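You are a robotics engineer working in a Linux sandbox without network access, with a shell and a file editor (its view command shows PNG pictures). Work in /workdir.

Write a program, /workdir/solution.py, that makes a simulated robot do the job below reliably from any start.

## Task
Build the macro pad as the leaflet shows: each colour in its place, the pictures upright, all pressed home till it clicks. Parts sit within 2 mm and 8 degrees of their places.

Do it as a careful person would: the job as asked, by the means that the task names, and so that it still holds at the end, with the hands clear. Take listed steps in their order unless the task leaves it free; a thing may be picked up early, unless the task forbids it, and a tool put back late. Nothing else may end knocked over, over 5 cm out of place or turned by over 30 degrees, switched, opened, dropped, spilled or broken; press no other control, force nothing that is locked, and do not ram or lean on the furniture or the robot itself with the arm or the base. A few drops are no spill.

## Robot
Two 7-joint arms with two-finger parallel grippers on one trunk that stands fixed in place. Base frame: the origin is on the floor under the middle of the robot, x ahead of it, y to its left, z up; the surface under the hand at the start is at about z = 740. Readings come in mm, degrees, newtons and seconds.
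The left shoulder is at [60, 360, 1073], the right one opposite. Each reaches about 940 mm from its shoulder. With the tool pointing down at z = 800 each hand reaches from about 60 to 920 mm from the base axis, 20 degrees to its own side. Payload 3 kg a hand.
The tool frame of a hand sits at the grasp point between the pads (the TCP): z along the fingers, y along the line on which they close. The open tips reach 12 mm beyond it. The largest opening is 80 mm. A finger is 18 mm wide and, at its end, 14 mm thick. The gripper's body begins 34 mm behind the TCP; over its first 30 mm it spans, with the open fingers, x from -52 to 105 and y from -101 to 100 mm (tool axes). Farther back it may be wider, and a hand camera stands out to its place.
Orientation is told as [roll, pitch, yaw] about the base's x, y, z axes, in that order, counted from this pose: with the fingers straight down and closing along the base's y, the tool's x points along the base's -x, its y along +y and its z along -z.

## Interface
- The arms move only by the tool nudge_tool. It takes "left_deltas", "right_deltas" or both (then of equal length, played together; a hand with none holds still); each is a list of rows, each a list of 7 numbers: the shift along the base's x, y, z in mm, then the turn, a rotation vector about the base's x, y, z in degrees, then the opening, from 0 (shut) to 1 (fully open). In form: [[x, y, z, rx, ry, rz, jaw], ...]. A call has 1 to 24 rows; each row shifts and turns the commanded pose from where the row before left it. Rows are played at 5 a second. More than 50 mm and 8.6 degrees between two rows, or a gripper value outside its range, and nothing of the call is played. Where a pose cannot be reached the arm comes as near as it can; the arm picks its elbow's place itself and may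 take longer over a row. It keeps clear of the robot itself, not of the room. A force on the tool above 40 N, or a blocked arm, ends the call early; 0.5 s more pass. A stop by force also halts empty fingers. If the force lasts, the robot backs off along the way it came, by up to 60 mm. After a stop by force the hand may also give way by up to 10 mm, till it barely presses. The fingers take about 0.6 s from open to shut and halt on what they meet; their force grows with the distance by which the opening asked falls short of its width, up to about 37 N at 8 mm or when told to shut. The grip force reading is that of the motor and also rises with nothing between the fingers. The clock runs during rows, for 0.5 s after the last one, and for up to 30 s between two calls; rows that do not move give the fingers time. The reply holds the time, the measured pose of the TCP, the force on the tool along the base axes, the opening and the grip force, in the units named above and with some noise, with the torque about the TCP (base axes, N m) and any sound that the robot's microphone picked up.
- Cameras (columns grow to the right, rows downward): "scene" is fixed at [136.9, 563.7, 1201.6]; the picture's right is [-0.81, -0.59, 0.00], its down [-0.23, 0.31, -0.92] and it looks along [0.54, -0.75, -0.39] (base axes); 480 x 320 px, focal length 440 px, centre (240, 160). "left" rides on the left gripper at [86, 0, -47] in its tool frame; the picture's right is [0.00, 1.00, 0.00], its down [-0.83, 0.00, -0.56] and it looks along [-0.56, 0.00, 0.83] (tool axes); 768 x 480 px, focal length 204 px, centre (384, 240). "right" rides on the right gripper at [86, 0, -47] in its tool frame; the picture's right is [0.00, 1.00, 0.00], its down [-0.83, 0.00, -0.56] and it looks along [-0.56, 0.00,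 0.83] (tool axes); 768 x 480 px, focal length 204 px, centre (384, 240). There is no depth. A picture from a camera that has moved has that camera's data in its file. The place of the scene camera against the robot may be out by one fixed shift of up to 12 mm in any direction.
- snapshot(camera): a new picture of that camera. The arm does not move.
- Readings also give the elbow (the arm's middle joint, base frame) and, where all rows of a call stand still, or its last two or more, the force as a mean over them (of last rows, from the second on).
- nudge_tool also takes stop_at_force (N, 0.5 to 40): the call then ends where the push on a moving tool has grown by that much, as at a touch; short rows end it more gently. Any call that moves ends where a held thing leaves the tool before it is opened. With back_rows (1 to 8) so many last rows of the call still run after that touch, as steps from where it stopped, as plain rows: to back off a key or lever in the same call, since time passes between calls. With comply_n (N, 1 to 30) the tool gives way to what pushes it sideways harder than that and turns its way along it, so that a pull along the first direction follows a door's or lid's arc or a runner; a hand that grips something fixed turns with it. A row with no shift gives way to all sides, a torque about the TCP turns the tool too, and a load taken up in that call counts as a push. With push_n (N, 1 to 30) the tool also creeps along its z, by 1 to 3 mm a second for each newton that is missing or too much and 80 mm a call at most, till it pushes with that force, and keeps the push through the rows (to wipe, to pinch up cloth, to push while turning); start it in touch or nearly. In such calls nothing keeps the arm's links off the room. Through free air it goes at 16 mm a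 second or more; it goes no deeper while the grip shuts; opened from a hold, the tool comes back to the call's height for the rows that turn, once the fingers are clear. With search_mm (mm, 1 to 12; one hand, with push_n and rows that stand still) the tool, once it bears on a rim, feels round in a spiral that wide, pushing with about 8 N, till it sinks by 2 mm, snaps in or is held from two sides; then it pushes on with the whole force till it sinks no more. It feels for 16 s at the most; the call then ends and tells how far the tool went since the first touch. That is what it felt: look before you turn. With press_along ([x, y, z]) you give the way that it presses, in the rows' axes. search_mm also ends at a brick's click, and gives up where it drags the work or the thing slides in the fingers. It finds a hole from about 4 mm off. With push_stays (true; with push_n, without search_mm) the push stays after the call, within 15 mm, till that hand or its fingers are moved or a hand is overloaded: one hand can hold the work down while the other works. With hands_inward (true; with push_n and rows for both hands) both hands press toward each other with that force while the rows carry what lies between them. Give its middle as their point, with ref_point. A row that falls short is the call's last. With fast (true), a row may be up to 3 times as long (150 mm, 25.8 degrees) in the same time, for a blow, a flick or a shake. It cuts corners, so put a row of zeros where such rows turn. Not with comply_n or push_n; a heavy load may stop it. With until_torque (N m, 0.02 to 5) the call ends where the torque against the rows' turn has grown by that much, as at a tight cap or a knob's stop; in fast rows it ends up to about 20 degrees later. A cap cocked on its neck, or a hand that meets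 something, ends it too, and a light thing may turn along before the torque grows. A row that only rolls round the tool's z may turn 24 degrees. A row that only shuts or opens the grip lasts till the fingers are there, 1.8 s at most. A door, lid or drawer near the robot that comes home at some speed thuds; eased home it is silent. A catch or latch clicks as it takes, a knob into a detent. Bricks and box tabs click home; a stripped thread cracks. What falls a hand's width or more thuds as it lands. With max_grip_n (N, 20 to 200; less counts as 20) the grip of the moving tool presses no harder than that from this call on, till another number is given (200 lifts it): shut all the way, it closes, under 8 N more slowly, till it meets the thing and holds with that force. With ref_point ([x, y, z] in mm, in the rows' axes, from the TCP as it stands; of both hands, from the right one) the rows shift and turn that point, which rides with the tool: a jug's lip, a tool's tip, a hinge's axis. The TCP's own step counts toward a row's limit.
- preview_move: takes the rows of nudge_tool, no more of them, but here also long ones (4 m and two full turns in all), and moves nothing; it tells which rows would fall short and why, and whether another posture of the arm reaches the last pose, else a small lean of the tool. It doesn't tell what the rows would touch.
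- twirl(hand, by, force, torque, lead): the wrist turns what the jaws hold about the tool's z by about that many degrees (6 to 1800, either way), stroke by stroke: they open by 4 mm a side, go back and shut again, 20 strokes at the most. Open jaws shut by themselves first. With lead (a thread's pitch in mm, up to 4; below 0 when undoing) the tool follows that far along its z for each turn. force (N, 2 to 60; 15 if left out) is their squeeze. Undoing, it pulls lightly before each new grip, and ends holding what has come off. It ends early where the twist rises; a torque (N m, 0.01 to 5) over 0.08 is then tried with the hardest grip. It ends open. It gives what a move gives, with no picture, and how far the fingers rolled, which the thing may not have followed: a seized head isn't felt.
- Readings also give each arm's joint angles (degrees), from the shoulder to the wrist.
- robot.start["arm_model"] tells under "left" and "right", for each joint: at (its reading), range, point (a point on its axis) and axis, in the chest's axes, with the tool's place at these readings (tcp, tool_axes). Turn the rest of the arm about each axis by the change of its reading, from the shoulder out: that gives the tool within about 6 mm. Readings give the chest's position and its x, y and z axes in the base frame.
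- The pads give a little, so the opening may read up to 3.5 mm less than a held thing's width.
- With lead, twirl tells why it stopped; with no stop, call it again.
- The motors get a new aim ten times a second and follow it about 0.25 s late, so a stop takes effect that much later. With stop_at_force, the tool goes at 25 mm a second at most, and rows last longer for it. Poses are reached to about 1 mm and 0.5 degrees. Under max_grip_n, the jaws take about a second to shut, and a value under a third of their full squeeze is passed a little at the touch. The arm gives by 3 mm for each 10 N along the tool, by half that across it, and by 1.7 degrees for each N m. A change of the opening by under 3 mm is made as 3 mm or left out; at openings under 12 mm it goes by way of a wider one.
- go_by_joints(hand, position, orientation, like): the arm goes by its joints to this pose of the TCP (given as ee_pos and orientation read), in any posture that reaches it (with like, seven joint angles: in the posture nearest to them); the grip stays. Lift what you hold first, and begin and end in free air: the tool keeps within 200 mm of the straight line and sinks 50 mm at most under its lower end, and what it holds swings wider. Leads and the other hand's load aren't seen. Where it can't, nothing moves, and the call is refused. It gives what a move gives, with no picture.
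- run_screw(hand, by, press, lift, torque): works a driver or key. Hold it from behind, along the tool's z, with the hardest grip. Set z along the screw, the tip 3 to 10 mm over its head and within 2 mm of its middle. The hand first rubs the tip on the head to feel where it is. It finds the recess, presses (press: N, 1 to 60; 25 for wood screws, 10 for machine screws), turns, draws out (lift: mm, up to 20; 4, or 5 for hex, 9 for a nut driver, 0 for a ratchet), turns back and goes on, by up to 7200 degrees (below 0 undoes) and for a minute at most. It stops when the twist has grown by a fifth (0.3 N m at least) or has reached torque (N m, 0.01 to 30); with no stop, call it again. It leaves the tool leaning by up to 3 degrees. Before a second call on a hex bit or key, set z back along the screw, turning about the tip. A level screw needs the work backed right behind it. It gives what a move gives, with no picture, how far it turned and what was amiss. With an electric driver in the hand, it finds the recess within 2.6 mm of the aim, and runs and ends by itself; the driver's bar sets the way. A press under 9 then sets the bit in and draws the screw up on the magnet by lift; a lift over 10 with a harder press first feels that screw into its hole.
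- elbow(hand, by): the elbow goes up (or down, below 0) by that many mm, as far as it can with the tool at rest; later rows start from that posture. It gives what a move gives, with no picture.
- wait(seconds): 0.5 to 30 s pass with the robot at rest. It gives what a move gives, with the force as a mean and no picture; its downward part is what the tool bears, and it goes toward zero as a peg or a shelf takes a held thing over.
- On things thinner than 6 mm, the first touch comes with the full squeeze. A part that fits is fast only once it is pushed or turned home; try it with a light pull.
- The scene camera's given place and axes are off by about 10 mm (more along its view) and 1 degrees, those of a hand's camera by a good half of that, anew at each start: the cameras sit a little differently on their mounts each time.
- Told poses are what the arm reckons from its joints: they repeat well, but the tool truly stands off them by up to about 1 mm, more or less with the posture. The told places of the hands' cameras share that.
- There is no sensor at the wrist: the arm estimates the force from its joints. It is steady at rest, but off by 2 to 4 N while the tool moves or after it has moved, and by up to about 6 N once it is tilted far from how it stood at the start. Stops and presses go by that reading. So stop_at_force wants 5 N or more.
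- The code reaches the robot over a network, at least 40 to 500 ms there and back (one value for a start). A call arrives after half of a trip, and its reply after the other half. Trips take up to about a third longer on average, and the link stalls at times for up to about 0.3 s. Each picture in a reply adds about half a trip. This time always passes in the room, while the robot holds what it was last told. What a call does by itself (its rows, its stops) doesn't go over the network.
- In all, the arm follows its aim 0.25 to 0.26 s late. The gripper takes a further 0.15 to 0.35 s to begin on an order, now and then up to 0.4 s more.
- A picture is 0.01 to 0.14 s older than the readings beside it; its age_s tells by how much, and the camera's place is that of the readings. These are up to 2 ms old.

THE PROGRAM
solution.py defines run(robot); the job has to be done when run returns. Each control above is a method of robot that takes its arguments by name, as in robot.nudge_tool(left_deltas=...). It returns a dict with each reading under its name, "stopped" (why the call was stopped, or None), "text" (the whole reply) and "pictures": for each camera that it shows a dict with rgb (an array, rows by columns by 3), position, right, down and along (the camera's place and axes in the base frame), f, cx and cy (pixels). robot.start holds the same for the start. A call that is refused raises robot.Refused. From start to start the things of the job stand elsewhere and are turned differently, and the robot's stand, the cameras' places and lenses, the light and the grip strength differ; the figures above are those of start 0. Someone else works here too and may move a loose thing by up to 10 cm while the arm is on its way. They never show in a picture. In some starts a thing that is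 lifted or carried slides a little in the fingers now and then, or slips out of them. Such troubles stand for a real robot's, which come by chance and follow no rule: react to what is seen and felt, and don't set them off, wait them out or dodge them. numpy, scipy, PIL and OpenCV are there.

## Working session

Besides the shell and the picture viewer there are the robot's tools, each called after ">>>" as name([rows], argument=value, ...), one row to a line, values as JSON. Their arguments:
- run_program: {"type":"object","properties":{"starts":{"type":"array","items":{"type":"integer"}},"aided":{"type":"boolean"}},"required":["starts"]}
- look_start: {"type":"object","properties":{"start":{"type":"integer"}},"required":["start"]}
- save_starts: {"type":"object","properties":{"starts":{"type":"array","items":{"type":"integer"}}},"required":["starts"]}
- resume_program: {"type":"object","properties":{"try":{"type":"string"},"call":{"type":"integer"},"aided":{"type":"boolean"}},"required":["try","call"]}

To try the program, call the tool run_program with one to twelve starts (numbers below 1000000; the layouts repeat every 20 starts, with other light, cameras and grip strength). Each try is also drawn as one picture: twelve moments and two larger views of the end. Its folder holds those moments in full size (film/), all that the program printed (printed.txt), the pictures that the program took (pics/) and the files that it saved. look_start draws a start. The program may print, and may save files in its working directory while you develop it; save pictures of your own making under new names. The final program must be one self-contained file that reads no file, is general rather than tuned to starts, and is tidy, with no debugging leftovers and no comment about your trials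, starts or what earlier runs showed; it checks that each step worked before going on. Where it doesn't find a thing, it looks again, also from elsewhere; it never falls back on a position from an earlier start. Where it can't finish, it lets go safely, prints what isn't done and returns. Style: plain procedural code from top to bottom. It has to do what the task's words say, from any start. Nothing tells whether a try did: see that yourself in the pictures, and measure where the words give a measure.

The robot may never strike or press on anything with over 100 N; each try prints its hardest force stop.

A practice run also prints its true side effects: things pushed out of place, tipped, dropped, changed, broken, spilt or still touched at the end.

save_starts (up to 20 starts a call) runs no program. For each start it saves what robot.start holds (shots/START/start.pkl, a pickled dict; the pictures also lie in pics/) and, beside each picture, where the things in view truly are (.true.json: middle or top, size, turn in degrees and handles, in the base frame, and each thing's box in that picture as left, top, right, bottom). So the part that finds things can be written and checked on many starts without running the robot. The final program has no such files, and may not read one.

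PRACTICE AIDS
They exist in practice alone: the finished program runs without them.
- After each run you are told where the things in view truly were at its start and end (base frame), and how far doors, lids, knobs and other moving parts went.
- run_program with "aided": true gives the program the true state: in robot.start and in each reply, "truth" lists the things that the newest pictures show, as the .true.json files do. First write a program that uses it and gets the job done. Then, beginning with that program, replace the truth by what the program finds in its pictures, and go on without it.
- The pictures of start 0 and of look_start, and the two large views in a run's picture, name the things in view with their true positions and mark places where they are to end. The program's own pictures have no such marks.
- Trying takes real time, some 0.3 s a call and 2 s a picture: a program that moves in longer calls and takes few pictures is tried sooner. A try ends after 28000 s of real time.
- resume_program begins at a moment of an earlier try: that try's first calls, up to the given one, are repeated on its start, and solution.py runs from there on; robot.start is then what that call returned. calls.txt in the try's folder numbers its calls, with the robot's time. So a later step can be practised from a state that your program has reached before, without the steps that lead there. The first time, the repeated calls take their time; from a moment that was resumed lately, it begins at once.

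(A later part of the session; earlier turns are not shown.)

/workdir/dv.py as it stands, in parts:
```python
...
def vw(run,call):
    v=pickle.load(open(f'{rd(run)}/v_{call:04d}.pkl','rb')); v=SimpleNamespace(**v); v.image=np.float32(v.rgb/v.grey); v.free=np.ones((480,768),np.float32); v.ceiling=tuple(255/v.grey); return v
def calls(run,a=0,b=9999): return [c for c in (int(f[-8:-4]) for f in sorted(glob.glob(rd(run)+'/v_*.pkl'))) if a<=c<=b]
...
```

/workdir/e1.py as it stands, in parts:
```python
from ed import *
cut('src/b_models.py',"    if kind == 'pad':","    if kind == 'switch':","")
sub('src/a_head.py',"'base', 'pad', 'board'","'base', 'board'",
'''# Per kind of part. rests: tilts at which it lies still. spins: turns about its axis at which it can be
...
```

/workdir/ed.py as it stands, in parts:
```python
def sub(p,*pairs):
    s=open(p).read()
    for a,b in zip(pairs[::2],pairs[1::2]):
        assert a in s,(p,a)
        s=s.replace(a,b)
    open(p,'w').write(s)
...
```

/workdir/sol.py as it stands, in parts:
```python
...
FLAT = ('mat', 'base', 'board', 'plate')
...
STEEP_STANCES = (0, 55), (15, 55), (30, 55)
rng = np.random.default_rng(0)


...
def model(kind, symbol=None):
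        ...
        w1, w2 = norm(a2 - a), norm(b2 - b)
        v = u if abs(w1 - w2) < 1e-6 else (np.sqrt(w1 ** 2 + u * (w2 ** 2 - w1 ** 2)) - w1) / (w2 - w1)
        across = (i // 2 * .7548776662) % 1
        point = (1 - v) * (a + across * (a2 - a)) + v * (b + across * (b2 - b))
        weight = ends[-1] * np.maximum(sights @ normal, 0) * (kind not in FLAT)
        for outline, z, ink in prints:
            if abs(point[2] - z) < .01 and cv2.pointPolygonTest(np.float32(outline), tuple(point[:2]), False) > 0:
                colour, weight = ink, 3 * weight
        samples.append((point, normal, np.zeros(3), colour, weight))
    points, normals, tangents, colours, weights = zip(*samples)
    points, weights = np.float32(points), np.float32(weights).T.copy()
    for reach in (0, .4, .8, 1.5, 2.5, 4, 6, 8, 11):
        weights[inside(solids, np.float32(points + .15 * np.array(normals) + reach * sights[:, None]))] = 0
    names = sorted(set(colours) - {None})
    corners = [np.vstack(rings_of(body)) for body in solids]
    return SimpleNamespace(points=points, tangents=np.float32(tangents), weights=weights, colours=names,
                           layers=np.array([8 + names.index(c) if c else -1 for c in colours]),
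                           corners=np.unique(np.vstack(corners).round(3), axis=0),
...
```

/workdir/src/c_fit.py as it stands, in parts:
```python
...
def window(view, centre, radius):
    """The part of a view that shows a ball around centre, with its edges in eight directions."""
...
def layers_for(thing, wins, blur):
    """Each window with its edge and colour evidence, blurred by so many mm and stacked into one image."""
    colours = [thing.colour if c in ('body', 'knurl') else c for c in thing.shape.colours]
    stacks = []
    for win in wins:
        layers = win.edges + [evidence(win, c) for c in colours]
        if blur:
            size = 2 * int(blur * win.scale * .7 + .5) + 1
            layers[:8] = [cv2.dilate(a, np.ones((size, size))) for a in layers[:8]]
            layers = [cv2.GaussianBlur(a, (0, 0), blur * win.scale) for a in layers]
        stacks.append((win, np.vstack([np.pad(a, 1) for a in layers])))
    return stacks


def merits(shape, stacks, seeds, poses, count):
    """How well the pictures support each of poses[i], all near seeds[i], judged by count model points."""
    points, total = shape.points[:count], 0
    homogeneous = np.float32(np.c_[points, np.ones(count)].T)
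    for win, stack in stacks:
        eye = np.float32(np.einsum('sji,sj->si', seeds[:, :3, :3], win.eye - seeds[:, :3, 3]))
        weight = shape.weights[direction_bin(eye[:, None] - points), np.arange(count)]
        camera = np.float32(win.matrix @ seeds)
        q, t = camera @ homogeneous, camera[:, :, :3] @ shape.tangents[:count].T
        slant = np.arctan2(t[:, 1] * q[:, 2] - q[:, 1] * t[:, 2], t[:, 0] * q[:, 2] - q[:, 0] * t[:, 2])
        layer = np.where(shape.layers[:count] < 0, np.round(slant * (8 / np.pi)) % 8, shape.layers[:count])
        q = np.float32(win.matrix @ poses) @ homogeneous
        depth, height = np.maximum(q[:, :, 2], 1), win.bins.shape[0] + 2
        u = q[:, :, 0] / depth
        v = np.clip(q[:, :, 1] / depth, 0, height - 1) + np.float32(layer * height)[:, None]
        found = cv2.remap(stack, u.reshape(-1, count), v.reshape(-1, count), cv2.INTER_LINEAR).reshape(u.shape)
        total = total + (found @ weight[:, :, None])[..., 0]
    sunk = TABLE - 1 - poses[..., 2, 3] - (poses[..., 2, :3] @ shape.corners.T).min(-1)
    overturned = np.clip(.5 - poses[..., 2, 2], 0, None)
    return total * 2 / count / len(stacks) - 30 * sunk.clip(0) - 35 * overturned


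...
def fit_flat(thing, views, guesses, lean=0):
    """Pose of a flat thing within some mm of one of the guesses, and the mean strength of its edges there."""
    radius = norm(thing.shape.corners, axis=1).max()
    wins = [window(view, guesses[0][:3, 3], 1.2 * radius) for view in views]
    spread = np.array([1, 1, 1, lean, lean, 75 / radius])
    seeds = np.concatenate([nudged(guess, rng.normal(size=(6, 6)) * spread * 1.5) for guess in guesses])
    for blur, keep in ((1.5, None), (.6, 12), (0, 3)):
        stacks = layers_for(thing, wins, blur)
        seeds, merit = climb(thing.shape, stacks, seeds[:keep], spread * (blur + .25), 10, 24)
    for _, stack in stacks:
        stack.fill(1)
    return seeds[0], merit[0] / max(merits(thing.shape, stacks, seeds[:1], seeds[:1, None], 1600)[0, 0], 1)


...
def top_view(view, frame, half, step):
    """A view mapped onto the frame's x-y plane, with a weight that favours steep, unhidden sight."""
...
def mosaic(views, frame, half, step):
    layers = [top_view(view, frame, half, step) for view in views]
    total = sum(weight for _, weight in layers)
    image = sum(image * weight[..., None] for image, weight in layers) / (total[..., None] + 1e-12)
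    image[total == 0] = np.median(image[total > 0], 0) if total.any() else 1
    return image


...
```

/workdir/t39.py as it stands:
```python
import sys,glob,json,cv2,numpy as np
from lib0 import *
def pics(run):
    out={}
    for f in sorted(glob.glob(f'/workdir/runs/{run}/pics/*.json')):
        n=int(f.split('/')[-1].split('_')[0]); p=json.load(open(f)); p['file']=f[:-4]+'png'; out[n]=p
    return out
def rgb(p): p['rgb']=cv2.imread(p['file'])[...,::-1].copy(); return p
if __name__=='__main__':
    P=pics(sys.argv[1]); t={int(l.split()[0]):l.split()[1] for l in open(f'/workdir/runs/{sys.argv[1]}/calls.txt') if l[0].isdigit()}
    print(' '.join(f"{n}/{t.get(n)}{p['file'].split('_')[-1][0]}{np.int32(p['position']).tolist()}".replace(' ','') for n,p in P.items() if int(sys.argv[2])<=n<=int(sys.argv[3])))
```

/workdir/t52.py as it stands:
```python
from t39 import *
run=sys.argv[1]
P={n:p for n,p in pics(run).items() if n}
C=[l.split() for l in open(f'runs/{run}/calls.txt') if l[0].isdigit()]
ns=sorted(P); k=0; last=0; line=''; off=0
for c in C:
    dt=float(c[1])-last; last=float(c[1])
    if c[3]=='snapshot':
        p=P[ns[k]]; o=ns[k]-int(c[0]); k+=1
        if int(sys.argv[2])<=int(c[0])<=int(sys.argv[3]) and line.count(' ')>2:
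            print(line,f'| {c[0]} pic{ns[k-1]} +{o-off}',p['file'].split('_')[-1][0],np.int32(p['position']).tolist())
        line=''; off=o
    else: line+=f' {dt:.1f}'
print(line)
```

```bash
cd /workdir && python3 t52.py 067_start9152 160 2000 | cut -d'|' -f1,2 | sed 's/ pic.*//' | awk -F'|' '{print $2":"$1}' | cut -c1-110
cat > solution.py <<'E'
def run(robot):
    s=robot.start
    for h in ('left','right'): print(s[h+'_ee_pos'],s[h+'_orientation'],s[h+'_contact_force'],s[h+'_gripper_width'])
    print([l for l in s['text'].split('\n') if not l.startswith(('left','right','chest'))])
E
```

```text
 172: 7.2 1.9 2.4 2.2 2.0 1.7 1.8 1.7 2.0 1.7 1.9 2.4 
 192: 3.4 2.6 1.9 2.1 1.8 1.9 3.8 2.1 3.0 1.8 1.8 2.1 2.0 
 209: 4.3 1.9 2.4 2.1 1.9 1.7 1.8 1.7 1.8 1.8 2.3 1.8 2.0 4.6 
 230: 2.7 2.5 1.9 2.0 1.7 1.9 3.2 2.2 3.0 1.5 1.7 2.1 2.2 2.0 
 245: 2.4 2.0 2.3 2.1 1.9 1.9 1.8 1.7 1.7 2.0 4.3 4.2 
 262: 3.1 2.6 2.0 2.8 1.7 2.0 4.3 2.8 2.5 1.8 1.7 2.0 2.1 2.2 
 283: 3.3 2.6 1.9 2.1 1.7 1.9 2.6 2.2 2.9 1.8 1.7 2.1 2.2 2.0 
 297: 3.2 1.9 2.3 2.2 1.9 1.9 1.5 1.7 2.0 4.6 5.8 
 314: 2.7 2.5 1.9 2.0 1.8 1.9 5.0 2.6 2.7 1.8 1.7 2.0 2.1 2.5 
 333: 2.9 2.6 2.0 1.9 1.8 2.0 5.8 1.7 2.8 2.7 1.7 1.7 2.0 2.2 5.7 2.2 
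 354: 5.7 2.6 1.9 1.9 1.7 1.9 4.0 2.3 2.9 1.8 1.7 2.1 2.0 2.0 
 369: 2.5 1.9 2.4 2.2 1.9 1.8 1.7 1.8 1.8 1.9 4.1 4.2 
 391: 5.8 2.6 2.0 1.7 1.8 2.0 4.6 2.3 3.0 1.8 1.8 2.1 2.3 2.3 
 404: 2.7 2.2 2.4 2.1 2.0 1.7 1.5 1.8 1.9 3.4 
 421: 3.0 2.5 1.9 1.9 1.8 2.0 5.3 2.6 2.8 1.7 1.7 2.0 2.1 2.4 
 440: 3.1 2.6 1.9 1.9 1.7 2.0 5.8 2.7 2.6 1.5 1.7 1.9 2.2 5.8 1.8 4.6 
 461: 4.7 2.6 1.9 2.0 1.7 1.9 3.6 2.1 2.9 1.7 1.8 2.2 2.3 2.0 
 476: 2.2 1.9 2.4 2.1 2.0 1.8 1.7 1.8 1.8 2.0 3.9 3.9 
 494: 4.6 2.6 2.1 2.1 1.7 1.9 4.5 2.8 2.7 1.7 1.7 2.0 2.1 4.4 4.3 
 515: 3.5 2.5 1.9 2.1 1.8 1.9 2.8 2.2 3.1 1.6 1.7 2.2 2.3 2.0 
 529: 2.3 2.0 2.3 2.2 2.0 1.7 1.7 1.8 1.7 2.0 4.0 
 550: 4.7 2.6 1.9 1.7 1.8 2.7 3.5 2.1 2.9 2.0 1.8 2.1 2.2 1.9 
 567: 2.7 2.0 2.3 2.2 1.9 1.8 1.7 1.7 1.8 1.7 2.3 1.8 2.0 5.1 
 601: 4.5 2.6 1.9 2.2 1.7 1.9 5.9 1.9 2.5 2.7 1.5 1.8 1.9 2.8 2.3 
 622: 2.9 2.5 1.9 2.2 1.7 1.9 2.5 2.2 3.1 1.6 1.7 2.2 2.3 2.0 
 638: 5.1 1.9 2.3 2.2 2.0 1.7 1.7 1.8 1.7 2.2 1.8 1.9 4.4 
 655: 5.4 2.6 1.9 2.2 1.8 1.9 5.8 2.7 2.8 1.6 1.8 2.0 2.5 3.8 
 676: 4.8 2.6 1.9 2.0 1.9 1.9 3.5 2.1 3.0 1.9 1.8 2.1 2.4 2.0 
 692: 2.8 2.0 2.4 2.1 1.9 1.8 1.8 1.7 1.7 2.1 1.8 2.0 2.7 
 709: 4.6 2.6 1.9 2.2 1.7 1.9 5.3 2.7 2.8 1.5 1.8 1.9 2.5 5.0 
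 730: 4.8 2.5 2.0 2.0 1.7 1.9 2.6 2.1 2.9 1.5 1.8 2.2 2.7 2.0 
 746: 3.3 1.9 2.4 2.2 1.9 1.8 1.8 1.7 1.8 2.2 1.8 2.0 4.7 
 763: 3.6 2.7 1.9 2.0 1.9 1.9 4.9 2.9 2.7 1.5 1.8 1.9 2.3 2.0 
 784: 4.9 2.5 2.0 2.1 1.8 1.9 3.6 2.1 3.0 1.9 1.8 2.1 2.2 1.9 
 801: 2.6 2.0 2.3 2.2 1.9 1.7 1.7 1.9 1.7 2.1 1.8 1.9 5.8 1.3 
 822: 5.8 2.5 2.0 1.9 1.7 2.0 4.0 2.2 3.2 1.8 1.7 2.1 2.5 2.0 
 838: 2.5 2.0 2.2 2.2 2.0 1.7 1.8 1.7 1.7 2.1 1.8 1.9 2.7 
 855: 3.8 2.5 2.0 1.9 1.8 1.9 4.9 2.8 2.5 1.6 1.8 1.9 2.5 5.1 
 876: 3.1 2.5 1.9 1.9 1.8 1.9 2.4 2.1 3.0 1.6 1.7 2.2 2.3 1.9 
: 2.8 2.1 2.4 2.0 2.0 1.7 1.8 1.7 1.7 2.2 1.7 1.9 4.1
```

>>> resume_program(try="067_start9152", call=251)

```text
start 9152: the program ran to its end; ended at 606 s after 0 calls; force stops 0; side effects: macro switch5 is still touched; picture: runs/068_start9152/film.png
truly, at the start (base frame, mm): circuit board middle [653.0, 265.0, 775.0], turned -90.0 degrees; switch plate middle [751.0, 265.0, 761.0], turned -90.0 degrees; volume knob middle [776.0, -20.0, 756.0], turned -148.0 degrees; red switch middle [574.0, -108.0, 748.0], turned -104.0 degrees; orange play keycap middle [587.0, -67.0, 750.0], turned -170.0 degrees; yellow switch middle [838.0, 21.0, 748.0], turned -4.0 degrees; teal camera keycap middle [639.0, -155.0, 753.0], turned 92.0 degrees; blue switch middle [661.0, -63.0, 757.0], turned -89.0 degrees; white bell keycap middle [617.0, 53.0, 753.0], turned -138.0 degrees; green switch middle [849.0, -185.0, 749.0], turned 158.0 degrees; red microphone keycap middle [598.0, 132.0, 753.0], turned 6.0 degrees; white switch middle [694.0, -29.0, 757.0], turned -91.0 degrees; pink heart keycap middle [598.0, -28.0, 753.0], turned 92.0 degrees; purple switch middle [830.0, -81.0, 749.0],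 turned -173.0 degrees; black flash keycap middle [581.0, -185.0, 745.0], turned 122.0 degrees; macro pad base middle [680.0, 70.0, 760.0], turned -90.0 degrees
truly, at the end (base frame, mm): circuit board middle [680.0, 70.0, 777.0], turned -90.0 degrees; switch plate middle [680.0, 70.0, 768.0], turned -90.0 degrees; volume knob middle [776.0, -20.0, 756.0], turned -148.0 degrees; red switch middle [574.0, -108.0, 748.0], turned -104.0 degrees; orange play keycap middle [587.0, -67.0, 750.0], turned -171.0 degrees; yellow switch middle [838.0, 21.0, 748.0], turned -4.0 degrees; teal camera keycap middle [639.0, -155.0, 753.0], turned 92.0 degrees; blue switch middle [695.0, 56.0, 772.0], turned -90.0 degrees; white bell keycap middle [617.0, 53.0, 753.0], turned -138.0 degrees; green switch middle [849.0, -185.0, 749.0], turned 158.0 degrees; red microphone keycap middle [598.0, 132.0, 753.0], turned 6.0 degrees; white switch middle [694.0, -29.0, 757.0], turned -91.0 degrees; pink heart keycap middle [598.0, -28.0, 753.0], turned 92.0 degrees; purple switch middle [830.0, -82.0, 749.0], turned -174.0 degrees; black flash keycap middle [581.0, -185.0, 745.0], turned 122.0 degrees; grey project board middle [705.0, 70.0, 751.0], turned -90.0 degrees
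[559.7, 519.8, 900.4] [-0.3, 0.1, -30.1] [0.8, 1.4, -0.4] 0.0
[827.2, -81.4, 758.6] [-0.2, -17.7, 6.8] [-1.0, 0.8, -0.6] 14.8
['time: 605.5']
```

>>> resume_program(try="067_start9152", call=541)

```text
start 9152: the program ran to its end; ended at 1231 s after 0 calls; force stops 1, the hardest at 40 N; side effects: macro cap2 is still touched; picture: runs/069_start9152/film.png
truly, at the start (base frame, mm): circuit board middle [653.0, 265.0, 775.0], turned -90.0 degrees; switch plate middle [751.0, 265.0, 761.0], turned -90.0 degrees; volume knob middle [776.0, -20.0, 756.0], turned -148.0 degrees; red switch middle [574.0, -108.0, 748.0], turned -104.0 degrees; orange play keycap middle [587.0, -67.0, 750.0], turned -170.0 degrees; yellow switch middle [838.0, 21.0, 748.0], turned -4.0 degrees; teal camera keycap middle [639.0, -155.0, 753.0], turned 92.0 degrees; blue switch middle [661.0, -63.0, 757.0], turned -89.0 degrees; white bell keycap middle [617.0, 53.0, 753.0], turned -138.0 degrees; green switch middle [849.0, -185.0, 749.0], turned 158.0 degrees; red microphone keycap middle [598.0, 132.0, 753.0], turned 6.0 degrees; white switch middle [694.0, -29.0, 757.0], turned -91.0 degrees; pink heart keycap middle [598.0, -28.0, 753.0], turned 92.0 degrees; purple switch middle [830.0, -81.0, 749.0], turned -173.0 degrees; black flash keycap middle [581.0, -185.0, 745.0], turned 122.0 degrees; macro pad base middle [680.0, 70.0, 760.0], turned -90.0 degrees
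truly, at the end (base frame, mm): circuit board middle [680.0, 70.0, 777.0], turned -90.0 degrees; switch plate middle [680.0, 70.0, 768.0], turned -90.0 degrees; volume knob middle [776.0, -20.0, 756.0], turned -148.0 degrees; red switch middle [695.0, 116.0, 772.0], turned 90.0 degrees; orange play keycap middle [587.0, -67.0, 750.0], turned -173.0 degrees; yellow switch middle [695.0, 86.0, 772.0], turned 90.0 degrees; teal camera keycap middle [639.0, -155.0, 753.0], turned 92.0 degrees; blue switch middle [695.0, 56.0, 772.0], turned -90.0 degrees; white bell keycap middle [617.0, 52.0, 783.0], turned -138.0 degrees; green switch middle [665.0, 116.0, 772.0], turned 90.0 degrees; red microphone keycap middle [598.0, 132.0, 753.0], turned 6.0 degrees; white switch middle [665.0, 86.0, 772.0], turned -180.0 degrees; pink heart keycap middle [598.0, -28.0, 753.0], turned 92.0 degrees; purple switch middle [665.0, 56.0, 772.0], turned -180.0 degrees; black flash keycap middle [581.0, -185.0, 745.0], turned 122.0 degrees; macro pad base middle [680.0, 70.0, 760.0], turned -90.0 degrees
[617.2, 53.1, 793.8] [0.4, -0.1, -137.7] [1.9, -0.4, -2.3] 16.8
[559.3, -519.3, 900.7] [-0.2, 0.0, 29.5] [0.0, 1.2, -1.5] 0.0
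['time: 1231.3', 'stops so far: 1, the hardest at 40 N']
```

>>> resume_program(try="067_start9152", call=456)

```text
start 9152: the program ran to its end; ended at 1054 s after 0 calls; force stops 0; side effects: none; picture: runs/070_start9152/film.png
truly, at the start (base frame, mm): circuit board middle [653.0, 265.0, 775.0], turned -90.0 degrees; switch plate middle [751.0, 265.0, 761.0], turned -90.0 degrees; volume knob middle [776.0, -20.0, 756.0], turned -148.0 degrees; red switch middle [574.0, -108.0, 748.0], turned -104.0 degrees; orange play keycap middle [587.0, -67.0, 750.0], turned -170.0 degrees; yellow switch middle [838.0, 21.0, 748.0], turned -4.0 degrees; teal camera keycap middle [639.0, -155.0, 753.0], turned 92.0 degrees; blue switch middle [661.0, -63.0, 757.0], turned -89.0 degrees; white bell keycap middle [617.0, 53.0, 753.0], turned -138.0 degrees; green switch middle [849.0, -185.0, 749.0], turned 158.0 degrees; red microphone keycap middle [598.0, 132.0, 753.0], turned 6.0 degrees; white switch middle [694.0, -29.0, 757.0], turned -91.0 degrees; pink heart keycap middle [598.0, -28.0, 753.0], turned 92.0 degrees; purple switch middle [830.0, -81.0, 749.0], turned -173.0 degrees; black flash keycap middle [581.0, -185.0, 745.0], turned 122.0 degrees; macro pad base middle [680.0, 70.0, 760.0], turned -90.0 degrees
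truly, at the end (base frame, mm): circuit board middle [680.0, 70.0, 777.0], turned -90.0 degrees; switch plate middle [680.0, 70.0, 768.0], turned -90.0 degrees; volume knob middle [776.0, -20.0, 756.0], turned -148.0 degrees; red switch middle [694.0, 116.0, 773.0], turned 90.0 degrees; orange play keycap middle [587.0, -67.0, 750.0], turned -172.0 degrees; yellow switch middle [695.0, 86.0, 772.0], turned 90.0 degrees; teal camera keycap middle [639.0, -155.0, 753.0], turned 92.0 degrees; blue switch middle [695.0, 56.0, 772.0], turned -90.0 degrees; white bell keycap middle [617.0, 53.0, 753.0], turned -138.0 degrees; green switch middle [849.0, -185.0, 749.0], turned 158.0 degrees; red microphone keycap middle [598.0, 132.0, 753.0], turned 6.0 degrees; white switch middle [665.0, 86.0, 772.0], turned -180.0 degrees; pink heart keycap middle [598.0, -28.0, 753.0], turned 92.0 degrees; purple switch middle [665.0, 56.0, 772.0], turned -180.0 degrees; black flash keycap middle [581.0, -185.0, 745.0], turned 122.0 degrees; macro pad base middle [680.0, 70.0, 760.0], turned -90.0 degrees
[693.9, 117.0, 782.9] [0.0, -0.1, -90.2] [2.2, 1.0, -0.8] 19.7
[559.9, -521.0, 901.6] [0.2, 0.1, 29.7] [0.3, 1.2, -1.0] 0.0
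['time: 1053.7']
```

>>> resume_program(try="067_start9152", call=510)

```text
start 9152: the program ran to its end; ended at 1171 s after 0 calls; force stops 0; side effects: none; picture: runs/071_start9152/film.png
truly, at the start (base frame, mm): circuit board middle [653.0, 265.0, 775.0], turned -90.0 degrees; switch plate middle [751.0, 265.0, 761.0], turned -90.0 degrees; volume knob middle [776.0, -20.0, 756.0], turned -148.0 degrees; red switch middle [574.0, -108.0, 748.0], turned -104.0 degrees; orange play keycap middle [587.0, -67.0, 750.0], turned -170.0 degrees; yellow switch middle [838.0, 21.0, 748.0], turned -4.0 degrees; teal camera keycap middle [639.0, -155.0, 753.0], turned 92.0 degrees; blue switch middle [661.0, -63.0, 757.0], turned -89.0 degrees; white bell keycap middle [617.0, 53.0, 753.0], turned -138.0 degrees; green switch middle [849.0, -185.0, 749.0], turned 158.0 degrees; red microphone keycap middle [598.0, 132.0, 753.0], turned 6.0 degrees; white switch middle [694.0, -29.0, 757.0], turned -91.0 degrees; pink heart keycap middle [598.0, -28.0, 753.0], turned 92.0 degrees; purple switch middle [830.0, -81.0, 749.0], turned -173.0 degrees; black flash keycap middle [581.0, -185.0, 745.0], turned 122.0 degrees; macro pad base middle [680.0, 70.0, 760.0], turned -90.0 degrees
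truly, at the end (base frame, mm): circuit board middle [680.0, 70.0, 777.0], turned -90.0 degrees; switch plate middle [680.0, 70.0, 768.0], turned -90.0 degrees; volume knob middle [776.0, -20.0, 756.0], turned -148.0 degrees; red switch middle [695.0, 116.0, 772.0], turned 90.0 degrees; orange play keycap middle [587.0, -67.0, 750.0], turned -173.0 degrees; yellow switch middle [695.0, 86.0, 772.0], turned 90.0 degrees; teal camera keycap middle [639.0, -155.0, 753.0], turned 92.0 degrees; blue switch middle [695.0, 56.0, 772.0], turned -90.0 degrees; white bell keycap middle [617.0, 53.0, 753.0], turned -138.0 degrees; green switch middle [665.0, 116.0, 773.0], turned 90.0 degrees; red microphone keycap middle [598.0, 132.0, 753.0], turned 6.0 degrees; white switch middle [665.0, 86.0, 772.0], turned -180.0 degrees; pink heart keycap middle [598.0, -28.0, 753.0], turned 92.0 degrees; purple switch middle [665.0, 56.0, 772.0], turned -180.0 degrees; black flash keycap middle [581.0, -185.0, 745.0], turned 122.0 degrees; macro pad base middle [680.0, 70.0, 760.0], turned -90.0 degrees
[661.7, 119.5, 784.3] [0.0, 0.1, -44.8] [1.2, 1.0, 0.0] 25.8
[559.2, -519.4, 900.7] [-0.2, 0.0, 29.5] [-0.1, 1.8, -0.7] 0.0
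['time: 1170.5']
```

>>> resume_program(try="067_start9152", call=539)

```text
start 9152: the program ran to its end; ended at 1227 s after 0 calls; force stops 1, the hardest at 40 N; side effects: macro cap2 is still touched; picture: runs/072_start9152/film.png
truly, at the start (base frame, mm): circuit board middle [653.0, 265.0, 775.0], turned -90.0 degrees; switch plate middle [751.0, 265.0, 761.0], turned -90.0 degrees; volume knob middle [776.0, -20.0, 756.0], turned -148.0 degrees; red switch middle [574.0, -108.0, 748.0], turned -104.0 degrees; orange play keycap middle [587.0, -67.0, 750.0], turned -170.0 degrees; yellow switch middle [838.0, 21.0, 748.0], turned -4.0 degrees; teal camera keycap middle [639.0, -155.0, 753.0], turned 92.0 degrees; blue switch middle [661.0, -63.0, 757.0], turned -89.0 degrees; white bell keycap middle [617.0, 53.0, 753.0], turned -138.0 degrees; green switch middle [849.0, -185.0, 749.0], turned 158.0 degrees; red microphone keycap middle [598.0, 132.0, 753.0], turned 6.0 degrees; white switch middle [694.0, -29.0, 757.0], turned -91.0 degrees; pink heart keycap middle [598.0, -28.0, 753.0], turned 92.0 degrees; purple switch middle [830.0, -81.0, 749.0], turned -173.0 degrees; black flash keycap middle [581.0, -185.0, 745.0], turned 122.0 degrees; macro pad base middle [680.0, 70.0, 760.0], turned -90.0 degrees
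truly, at the end (base frame, mm): circuit board middle [680.0, 70.0, 777.0], turned -90.0 degrees; switch plate middle [680.0, 70.0, 768.0], turned -90.0 degrees; volume knob middle [776.0, -20.0, 756.0], turned -148.0 degrees; red switch middle [695.0, 116.0, 772.0], turned 90.0 degrees; orange play keycap middle [587.0, -67.0, 750.0], turned -173.0 degrees; yellow switch middle [695.0, 86.0, 772.0], turned 90.0 degrees; teal camera keycap middle [639.0, -155.0, 753.0], turned 92.0 degrees; blue switch middle [695.0, 56.0, 772.0], turned -90.0 degrees; white bell keycap middle [617.0, 53.0, 754.0], turned -138.0 degrees; green switch middle [665.0, 116.0, 772.0], turned 90.0 degrees; red microphone keycap middle [598.0, 132.0, 753.0], turned 6.0 degrees; white switch middle [665.0, 86.0, 772.0], turned -180.0 degrees; pink heart keycap middle [598.0, -28.0, 753.0], turned 92.0 degrees; purple switch middle [665.0, 56.0, 772.0], turned -180.0 degrees; black flash keycap middle [581.0, -185.0, 745.0], turned 122.0 degrees; macro pad base middle [680.0, 70.0, 760.0], turned -90.0 degrees
[617.3, 53.7, 763.6] [0.2, -0.1, -137.7] [1.0, 2.9, 3.4] 17.1
[559.2, -519.3, 900.7] [-0.2, 0.0, 29.5] [0.2, 1.1, -1.7] 0.0
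['time: 1226.8', 'stops so far: 1, the hardest at 40 N', 'stopped in row 1 (left hand): the force on the tool passed its limit at 40 N (the readings are from after the stop); the commanded pose is now the measured one']
```

```bash
cd /workdir && cp sol_v5.py solution.py && grep -n "\.image\|\.free\|ceiling\|\.grey\|layers_for\|stacks" src/*.py | cut -c1-150 | grep -v "^src/c_fit.py:\(7[0-9]\|8[0-9]\)"
```

```text
src/c_fit.py:20:def paint_density(colour, ceiling):
src/c_fit.py:27:    return colour_density(colour_bin(np.minimum(np.exp(logs) + rng.normal(0, .01, (n, 3)), ceiling)))
src/c_fit.py:33:    size = np.array(view.image.shape[1::-1])
src/c_fit.py:36:    rgb = view.image[v0:v1, u0:u1]
src/c_fit.py:49:                           ceiling=view.ceiling)
src/c_fit.py:54:    odds = np.log(.85 * paint_density(colour, win.ceiling)[win.bins] / win.usual + .15)
src/c_fit.py:58:def layers_for(thing, wins, blur):
src/c_fit.py:61:    stacks = []
src/c_fit.py:68:        stacks.append((win, np.vstack([np.pad(a, 1) for a in layers])))
src/c_fit.py:69:    return stacks
src/c_fit.py:91:    return total * 2 / count / len(stacks) - 30 * sunk.clip(0) - 35 * overturned
src/c_fit.py:94:def climb(shape, stacks, seeds, spread, rounds, tries, count=1600):
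src/c_fit.py:102:        order = np.argsort(-merits(shape, stacks, seeds, nudged(seeds[:, None], steps), count), 1)
src/c_fit.py:106:    merit = merits(shape, stacks, seeds, seeds[:, None], count)[:, 0]
src/c_fit.py:161:    coarse, medium, fine = (layers_for(part, wins, blur) for blur in (1, .4, 0))
src/c_fit.py:192:        stacks = layers_for(thing, wins, blur)
src/c_fit.py:193:        seeds, merit = climb(thing.shape, stacks, seeds[:keep], spread * (blur + .25), 10, 24)
src/c_fit.py:194:    for _, stack in stacks:
src/c_fit.py:196:    return seeds[0], merit[0] / max(merits(thing.shape, stacks, seeds[:1], seeds[:1, None], 1600)[0, 0], 1)
src/c_fit.py:223:    grey, warp = gaussian_filter(view.image.mean(2), .7), np.diag([1, 1, KINDS['cap'].top])
src/c_fit.py:245:    return (cv2.remap(view.image, uv, None, cv2.INTER_LINEAR, borderMode=cv2.BORDER_REPLICATE),
src/c_fit.py:246:            np.float32(steep * (cv2.remap(view.free, uv, None, cv2.INTER_LINEAR) > .99)))
src/e_look.py:9:                           centre=np.array([shot['cx'], shot['cy']]) - .5, image=np.float32(shot['rgb'] / eye.grey),
src/e_look.py:10:                           ceiling=tuple(255 / eye.grey), free=np.ones(shot['rgb'].shape[:2], np.float32))
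src/e_look.py:13:        cv2.fillConvexPoly(view.free, cv2.convexHull(outline), 0)
src/e_look.py:14:    view.free = cv2.erode(view.free, np.ones((21, 21)))
src/e_look.py:101:    eye.grey = eye.grey * np.median(np.vstack([around[:6], around[-6:]]), (0, 1))
```

```bash
cd /workdir && python3 t53.py 052_start363 680 20 > /tmp/before.txt; python3 - <<'E'
from ed import *
sub('src/c_fit.py',
'''    size = np.array(view.image.shape[1::-1])
''','''    size = np.array(view.rgb.shape[1::-1])
''',
'''    rgb = view.image[v0:v1, u0:u1]
''','''    rgb = view.rgb[v0:v1, u0:u1] / view.grey
''',
'''ceiling=view.ceiling)''','''ceiling=tuple(255 / view.grey))''',
'''    """Each window with its edge and colour evidence, blurred by so many mm and stacked into one image."""''',
'''    """For each window, its camera and its edge and colour evidence, blurred by so many mm and stacked."""''',
'''        stacks.append((win, np.vstack([np.pad(a, 1) for a in layers])))
''','''        stacks.append((win.eye, win.matrix, len(win.bins) + 2, np.vstack([np.pad(a, 1) for a in layers])))
''',
'''    points, total = shape.points[:count], 0
''','''    batch = max(BATCH // (poses.shape[1] * count), 1)
    if len(seeds) > batch:
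        return np.vstack([merits(shape, stacks, seeds[i:i + batch], poses[i:i + batch], count)
                          for i in range(0, len(seeds), batch)])
    points, total = shape.points[:count], 0
''',
'''    for win, stack in stacks:
        eye = np.float32(np.einsum('sji,sj->si', seeds[:, :3, :3], win.eye - seeds[:, :3, 3]))
''','''    for lens, matrix, height, stack in stacks:
        eye = np.float32(np.einsum('sji,sj->si', seeds[:, :3, :3], lens - seeds[:, :3, 3]))
''',
'''np.float32(win.matrix @ seeds)''','''np.float32(matrix @ seeds)''',
'''        q = np.float32(win.matrix @ poses) @ homogeneous
        depth, height = np.maximum(q[:, :, 2], 1), win.bins.shape[0] + 2
''','''        q = np.float32(matrix @ poses) @ homogeneous
        depth = np.maximum(q[:, :, 2], 1)
''',
'''    radius = norm(thing.shape.corners, axis=1).max()
    wins = [window(view, guesses[0][:3, 3], 1.2 * radius) for view in views]
''','''    radius, stacks = norm(thing.shape.corners, axis=1).max(), []
''',
'''        stacks = layers_for(thing, wins, blur)
''','''        stacks.clear()  # These windows are large, so only one set is kept in memory.
        stacks += layers_for(thing, (window(view, guesses[0][:3, 3], 1.2 * radius) for view in views), blur)
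''',
'''    for _, stack in stacks:
''','''    for *_, stack in stacks:
''',
'''gaussian_filter(view.image.mean(2), .7)''','''gaussian_filter((view.rgb / view.grey).mean(2), .7)''',
'''    return (cv2.remap(view.image, uv, None, cv2.INTER_LINEAR, borderMode=cv2.BORDER_REPLICATE),
            np.float32(steep * (cv2.remap(view.free, uv, None, cv2.INTER_LINEAR) > .99)))
''','''    return (cv2.remap(view.rgb / view.grey, uv, None, cv2.INTER_LINEAR, borderMode=cv2.BORDER_REPLICATE),
            np.float32(steep * (cv2.remap(view.free, uv, None, cv2.INTER_LINEAR) > 252)))
''',
'''    layers = [top_view(view, frame, half, step) for view in views]
    total = sum(weight for _, weight in layers)
    image = sum(image * weight[..., None] for image, weight in layers) / (total[..., None] + 1e-12)
''','''    image, total = 0, 0
    for view in views:
        layer, weight = top_view(view, frame, half, step)
        image, total = image + layer * weight[..., None], total + weight
    image /= total[..., None] + 1e-12
''')
sub('src/e_look.py',
'''                           centre=np.array([shot['cx'], shot['cy']]) - .5, image=np.float32(shot['rgb'] / eye.grey),
                           ceiling=tuple(255 / eye.grey), free=np.ones(shot['rgb'].shape[:2], np.float32))
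''','''                           centre=np.array([shot['cx'], shot['cy']]) - .5, rgb=np.uint8(shot['rgb']),
                           grey=np.float32(eye.grey), free=np.full(shot['rgb'].shape[:2], 255, np.uint8))
''')
sub('src/b_models.py',
'''        samples.append((point, normal, np.zeros(3), colour, weight))
''','''        samples.append((point, normal, np.zeros(3), None if kind in FLAT else colour, weight))
''')
sub('src/a_head.py','''rng = np.random.default_rng(0)
''','''BATCH = 100000  # Model points that are looked up in a picture at once.
rng = np.random.default_rng(0)
''')
sub('dv.py',"v.image=np.float32(v.rgb/v.grey); v.free=np.ones((480,768),np.float32)","v.grey=np.float32(v.grey); v.free=np.full((480,768),255,np.uint8)")
E
sh build.sh; awk 'length>120' sol.py; python3 t53.py 052_start363 680 20 > /tmp/after.txt; cat /tmp/after.txt; echo; diff <(sed 's/now.* t [0-9.]*//' /tmp/before.txt) <(sed 's/now.* t [0-9.]*//' /tmp/after.txt)
```

```text
imports 94
models: now 32 peak 68 maxrss 168 t 8.2
spot base: now 50 peak 86 maxrss 195 t 2.8
fit base: now 50 peak 141 maxrss 261 t 5.8 (array([687.9,  14.3, 769.8]), np.float64(-90.4)) 0.20926548709322598
views: now 57 peak 58 maxrss 261 t 0.2 16
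mat: now 60 peak 218 maxrss 339 t 7.4 (array([700.1,  17.8, 756.9]), np.float64(92.2)) 0.009535910906221856
leaflet: now 60 peak 68 maxrss 339 t 3.4 (array([930.9,  -2.9, 740. ]), np.float64(-85.0))
circuit board: now 63 peak 99 maxrss 339 t 6.7 (array([656.5, 210.7, 753.1]), np.float64(-89.8)) 0.11104680583273469
switch plate: now 65 peak 101 maxrss 339 t 6.1 (array([761.6, 214.3, 773.5]), np.float64(-89.9)) 0.450839197076996
oddness: now 70 peak 84 maxrss 339 t 1.1 5947.99
recognise: now 79 peak 106 maxrss 339 t 4.1 ('yellow switch', 420)
recognise: now 79 peak 106 maxrss 339 t 5.9 ('teal camera keycap', 608)
recognise: now 79 peak 108 maxrss 339 t 6.3 ('orange play keycap', 552)
fit volume knob: now 79 peak 108 maxrss 339 t 1.3
plan: now 79 peak 94 maxrss 339 t 1.6
fit black flash keycap: now 79 peak 106 maxrss 339 t 1.3
plan: now 79 peak 92 maxrss 339 t 1.4

4c4
< fit base:  (array([688. ,  14.3, 769.8]), np.float64(-90.4)) 0.20933329632520278
---
> fit base:  (array([687.9,  14.3, 769.8]), np.float64(-90.4)) 0.20926548709322598
6,11c6,11
< mat:  (array([691.4,  23.1, 752.8]), np.float64(91.7)) -0.015586234942945535
< leaflet:  (array([930.8,  -2.9, 740. ]), np.float64(-85.0))
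< circuit board:  (array([656.6, 220.7, 764.2]), np.float64(-88.9)) 0.15297726749970345
< switch plate:  (array([761.6, 214.3, 773.5]), np.float64(-89.9)) 0.4508882373232149
< oddness:  5845.634
< recognise:  ('yellow switch', 423)
---
> mat:  (array([700.1,  17.8, 756.9]), np.float64(92.2)) 0.009535910906221856
> leaflet:  (array([930.9,  -2.9, 740. ]), np.float64(-85.0))
> circuit board:  (array([656.5, 210.7, 753.1]), np.float64(-89.8)) 0.11104680583273469
> switch plate:  (array([761.6, 214.3, 773.5]), np.float64(-89.9)) 0.450839197076996
> oddness:  5947.99
> recognise:  ('yellow switch', 420)
13c13
< recognise:  ('orange play keycap', 547)
---
> recognise:  ('orange play keycap', 552)
```

```bash
cd /workdir; cat t36.py; echo ------; cat t48.py; echo -----; cat t53.py; ls
```

```text
import sys,re,os
from dv import *
import sol
from multiprocessing import Pool
def one(a):
    run,st,c,name,pos,tilt,true,tt,m=a
    j=state(run,st); part=[p for p in j.parts if p.name==name][0]; cs=calls(run,c-6,c)[-2:]
    if len(cs)<2: return None
    if part.pose is not None and norm(part.pose[:3,3]-pos)>6: part.pose=None
    p,mm=fit_part(part,[window(vw(run,k),pos,38) for k in cs],pos,occupied(j,part))
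    cen=apply(p,(part.shape.corners.max(0)+part.shape.corners.min(0))/2)
    return run,c,name,'old m',m,'t',tilt,'new m',round(mm),'t',round(tilt_of(p)),'true t',tt,'d',(p[:3,3]-pos).round(1)
if __name__=='__main__':
    todo=[]
    for f in sorted(glob.glob('runs/03[3-9]*/log.txt')+glob.glob('runs/0[4-9]*/log.txt')):
        run=f.split('/')[1]; st=None
        for l in open(f):
            m=re.match(r' *(\d+) +\d+ install',l)
            if m: st=int(m[1])
            m=re.search(r'^ *(\d+) .*examine True (.*?) \[(.*?)\] h(\S+) t(\d+) on_place (\w+) off .*\| err \[(.*?)\] yaw (\S+) tilt (\d+) m(\S+)',l)
            if m and st and re.search(sys.argv[1],l) and os.path.exists(f'runs/{run}/state_{st}.pkl') and 'start55' not in run:
                pos=np.array(m[3].split(),float); todo.append((run,st,int(m[1]),m[2],pos,int(m[5]),None,int(m[9]),int(m[10])))
    todo=todo[::int(sys.argv[2])]; print(len(todo)); dm=[]
    with Pool(2) as p:
        for r in p.imap(one,todo):
            if not r: continue
            dm.append(r[8]-r[4])
            if norm(r[-1])>1 or abs(r[6]-r[10])>4 or r[8]<r[4]-40: print(*r)
    print(np.percentile(dm,[0,10,50,90,100]))
------
from dv import *
import sol
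for run,st,a,b,name in (('051_start213',565,588,593,'yellow switch'),('051_start213',565,593,597,'yellow switch'),('051_start213',642,664,669,'red switch'),('051_start213',642,669,673,'red switch')):
    job=state(run,st); part=[p for p in job.parts if name==p.name][0]; part.pose=job.base.pose@part.place
    views=[vw(run,c) for c in calls(run,a,b)]
    near=part.pose[:3,3]; wins=[window(v,near,38) for v in views]
    print(name,near,[(v.pose[:3,3]-near).round() for v in views])
    for k in range(2):
        pose,m=fit_part(part,wins,near,occupied(job,part)); print('  ',pose[:3,3]-near,round(tilt_of(pose)),round(heading_of(pose)),round(m))
    fine=layers_for(part,wins,0)
    s,m=climb(part.shape,fine,np.array([part.pose@shift(z=1)]),np.array([1,1,1,0,0,5])*.5,12,48); print('  truth',s[0][:3,3]-near,round(heading_of(s[0])),m)
-----
import resource,tracemalloc,time,sys
from t39 import *
import sol
from sol import *
rss=lambda: resource.getrusage(0).ru_maxrss//1024
run=sys.argv[1]; bx,by=map(float,sys.argv[2:4])
P=pics(run); ns=sorted(P)
print('imports',rss()); tracemalloc.start(); t0=time.process_time()
def mark(name,*a):
    global t0
    cur,peak=tracemalloc.get_traced_memory(); tracemalloc.reset_peak()
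    print(f'{name}: now {cur>>20} peak {peak>>20} maxrss {rss()} t {time.process_time()-t0:.1f}',*a); t0=time.process_time()
def pose(p): return p[:3,3].round(1),round(heading_of(p),1)
job=new_job(SimpleNamespace(start={})); mark('models')
def view(n):
    p=dict(P[n]); rgb(p); hand=p['file'].split('_')[-1][:-4]
    cam=np.eye(4); cam[:3]=np.c_[p['right'],p['down'],p['along'],p['position']]
    m=np.eye(4); m[:3]=np.c_[(0,1,0),(-.829,0,-.559),(-.559,0,.829),(86,0,-47)]
    T=cam@inv(m); job.hand=hand
    job.reply={hand+'_ee_pos':T[:3,3],hand+'_orientation':Rotation.from_matrix((T@DOWN)[:3,:3]).as_euler('xyz',degrees=True),hand+'_gripper_width':0}
    job.robot=SimpleNamespace(snapshot=lambda camera:{'pictures':{hand:p}})
    return picture(job)
sv=[n for n in ns if n>20 and abs(P[n]['position'][2]-924.5)<2][:16]
job.base.pose=shift(bx,by,760)@turn(yaw=-90)
views=[view(n) for n in [n for n in ns if n][:11]]; spot_flat(views[:1],'base',(640,0,760),330); mark('spot base')
r=fit_flat(job.base,views[1:],[job.base.pose@turn(yaw=a) for a in range(-15,16,5)]); mark('fit base',pose(r[0]),r[1])
views=None; views=[view(n) for n in sv]; mark('views',len(views))
r=find_flat(job.mat,views[1::2],(bx,by,748),400); job.mat.pose=level(r[0],748); mark('mat',pose(r[0]),r[1])
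job.leaflet=find_leaflet(views,job.mat.pose); mark('leaflet',pose(job.leaflet))
for part in job.parts[:2]:
    part.pose,s=find_flat(part,views,(*job.mat.pose[:2,3],763),420); mark(part.name,pose(part.pose),s)
pts,con=oddness(views,job.mat.pose); mark('oddness',con.sum())
later=[n for n in ns if n>sv[-1]][:6]
for a,b in zip(later[::2],later[1::2]):
    vs=[view(a),view(b)]; near=np.r_[(vs[0].tool@shift(55,0,0))[:2,3]/2+(vs[1].tool@shift(55,0,0))[:2,3]/2,751]
    f=recognise(job,vs,near); mark('recognise',f and (f[1].name,round(f[0])))
for name in ('volume knob','black flash keycap'):
    part=[p for p in job.parts if p.name==name][0]
    fit_part(part,[window(v,near,38) for v in vs],near,occupied(job,part)); mark('fit '+name)
    part.pose=on_table(part,turn(pitch=KINDS[part.kind].rests[1]),(bx-60,by-150)); plan_aside(job,part,3); mark('plan')
L
__pycache__
base1.py
build.sh
cal0.py
cal1.py
crop.py
dev
dev.py
ds.py
dv.py
e1.py
ed.py
lib0.py
mv0.py
ov.py
pics
probe.py
resume.txt
runs
shots
show_truth.py
sol.py
sol_v1.py
sol_v2.py
sol_v3.py
sol_v4.py
sol_v5.py
solution.py
src
start0
t1.py
t10.py
t11.py
t12.py
t13.py
t14.py
t15.py
t16.py
t17.py
t18.py
t19.py
t2.py
t20.py
t21.py
t22.py
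t23.py
t24.py
t25.py
t26.py
t27.py
t28.py
t29.py
t3.py
t30.py
t31.py
t32.py
t33.py
t34.py
t35.py
t36.py
t37.py
t38.py
t39.py
t4.py
t40.py
t41.py
t42.py
t43.py
t44.py
t45.py
t46.py
t47.py
t48.py
t49.py
t5.py
t50.py
t51.py
t52.py
t53.py
t6.py
t7.py
t8.py
t9.py
vis.py
wrapper.py
```

```bash
cd /workdir; time python3 t36.py 'keycap|switch \[|knob' 3; python3 t48.py
```

```text
275
035_start45 1089 red microphone keycap old m 681 t 0 new m 613 t 0 true t 0 d [ 0.   0.  -0.1]
035_start46 787 volume knob old m 189 t 0 new m 146 t 0 true t 0 d [-0.3  0.1 -2.3]
036_start53 819 red microphone keycap old m 690 t 0 new m 631 t 0 true t 0 d [-0. -0. -0.]
041_start57 1247 red microphone keycap old m 665 t 0 new m 591 t 0 true t 0 d [-0.  0.  0.]
041_start57 2446 volume knob old m 340 t 48 new m 346 t 132 true t 49 d [ 0.1 -0.1  0. ]
049_start121 870 volume knob old m 165 t 0 new m 153 t 0 true t 0 d [ 0.7  0.4 -0.6]
051_start202 430 green switch old m 589 t 0 new m 545 t 0 true t 0 d [0. 0. 0.]
051_start210 761 red microphone keycap old m 670 t 0 new m 612 t 0 true t 0 d [-0.  0. -0.]
051_start211 651 green switch old m 471 t 0 new m 422 t 0 true t 0 d [-0.  0. -0.]
051_start213 993 red microphone keycap old m 616 t 0 new m 569 t 0 true t 0 d [-0.1 -0.   0. ]
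[-74.   -7.    3.   78.4 626. ]
yellow switch [694.9  35.9 772. ] [array([-43., -74.,  64.]), array([ 37., -73.,  63.])]
   [-0.1  0.2  0.5] 0 -87 139
   [-0.1  0.2  0.5] 0 -87 139
  truth [-0.1  0.2  0.5] -87 [138.7]
yellow switch [694.9  35.9 772. ] [array([-73.,  43.,  63.]), array([-74., -37.,  64.])]
   [0.3 0.1 0.6] 0 3 255
   [0.3 0.1 0.6] 0 3 254
  truth [0.1 0.2 0.7] -87 [235.3]
red switch [695.2  65.9 772. ] [array([ 36., -74.,  65.]), array([-45., -74.,  63.])]
   [-0.5 -0.   0.6] 0 90 237
   [-0.4  0.   0.6] 0 90 238
  truth [-0.4 -0.   0.6] -90 [234.3]
red switch [695.2  65.9 772. ] [array([-73.,  43.,  64.]), array([-74., -37.,  63.])]
   [-0.3  0.1  0.8] 0 0 326
   [-0.3  0.1  0.8] 0 0 327
  truth [-0.2  0.1  0.8] -90 [321.4]
real	1m40.227s
user	3m16.919s
sys	0m1.148s
```

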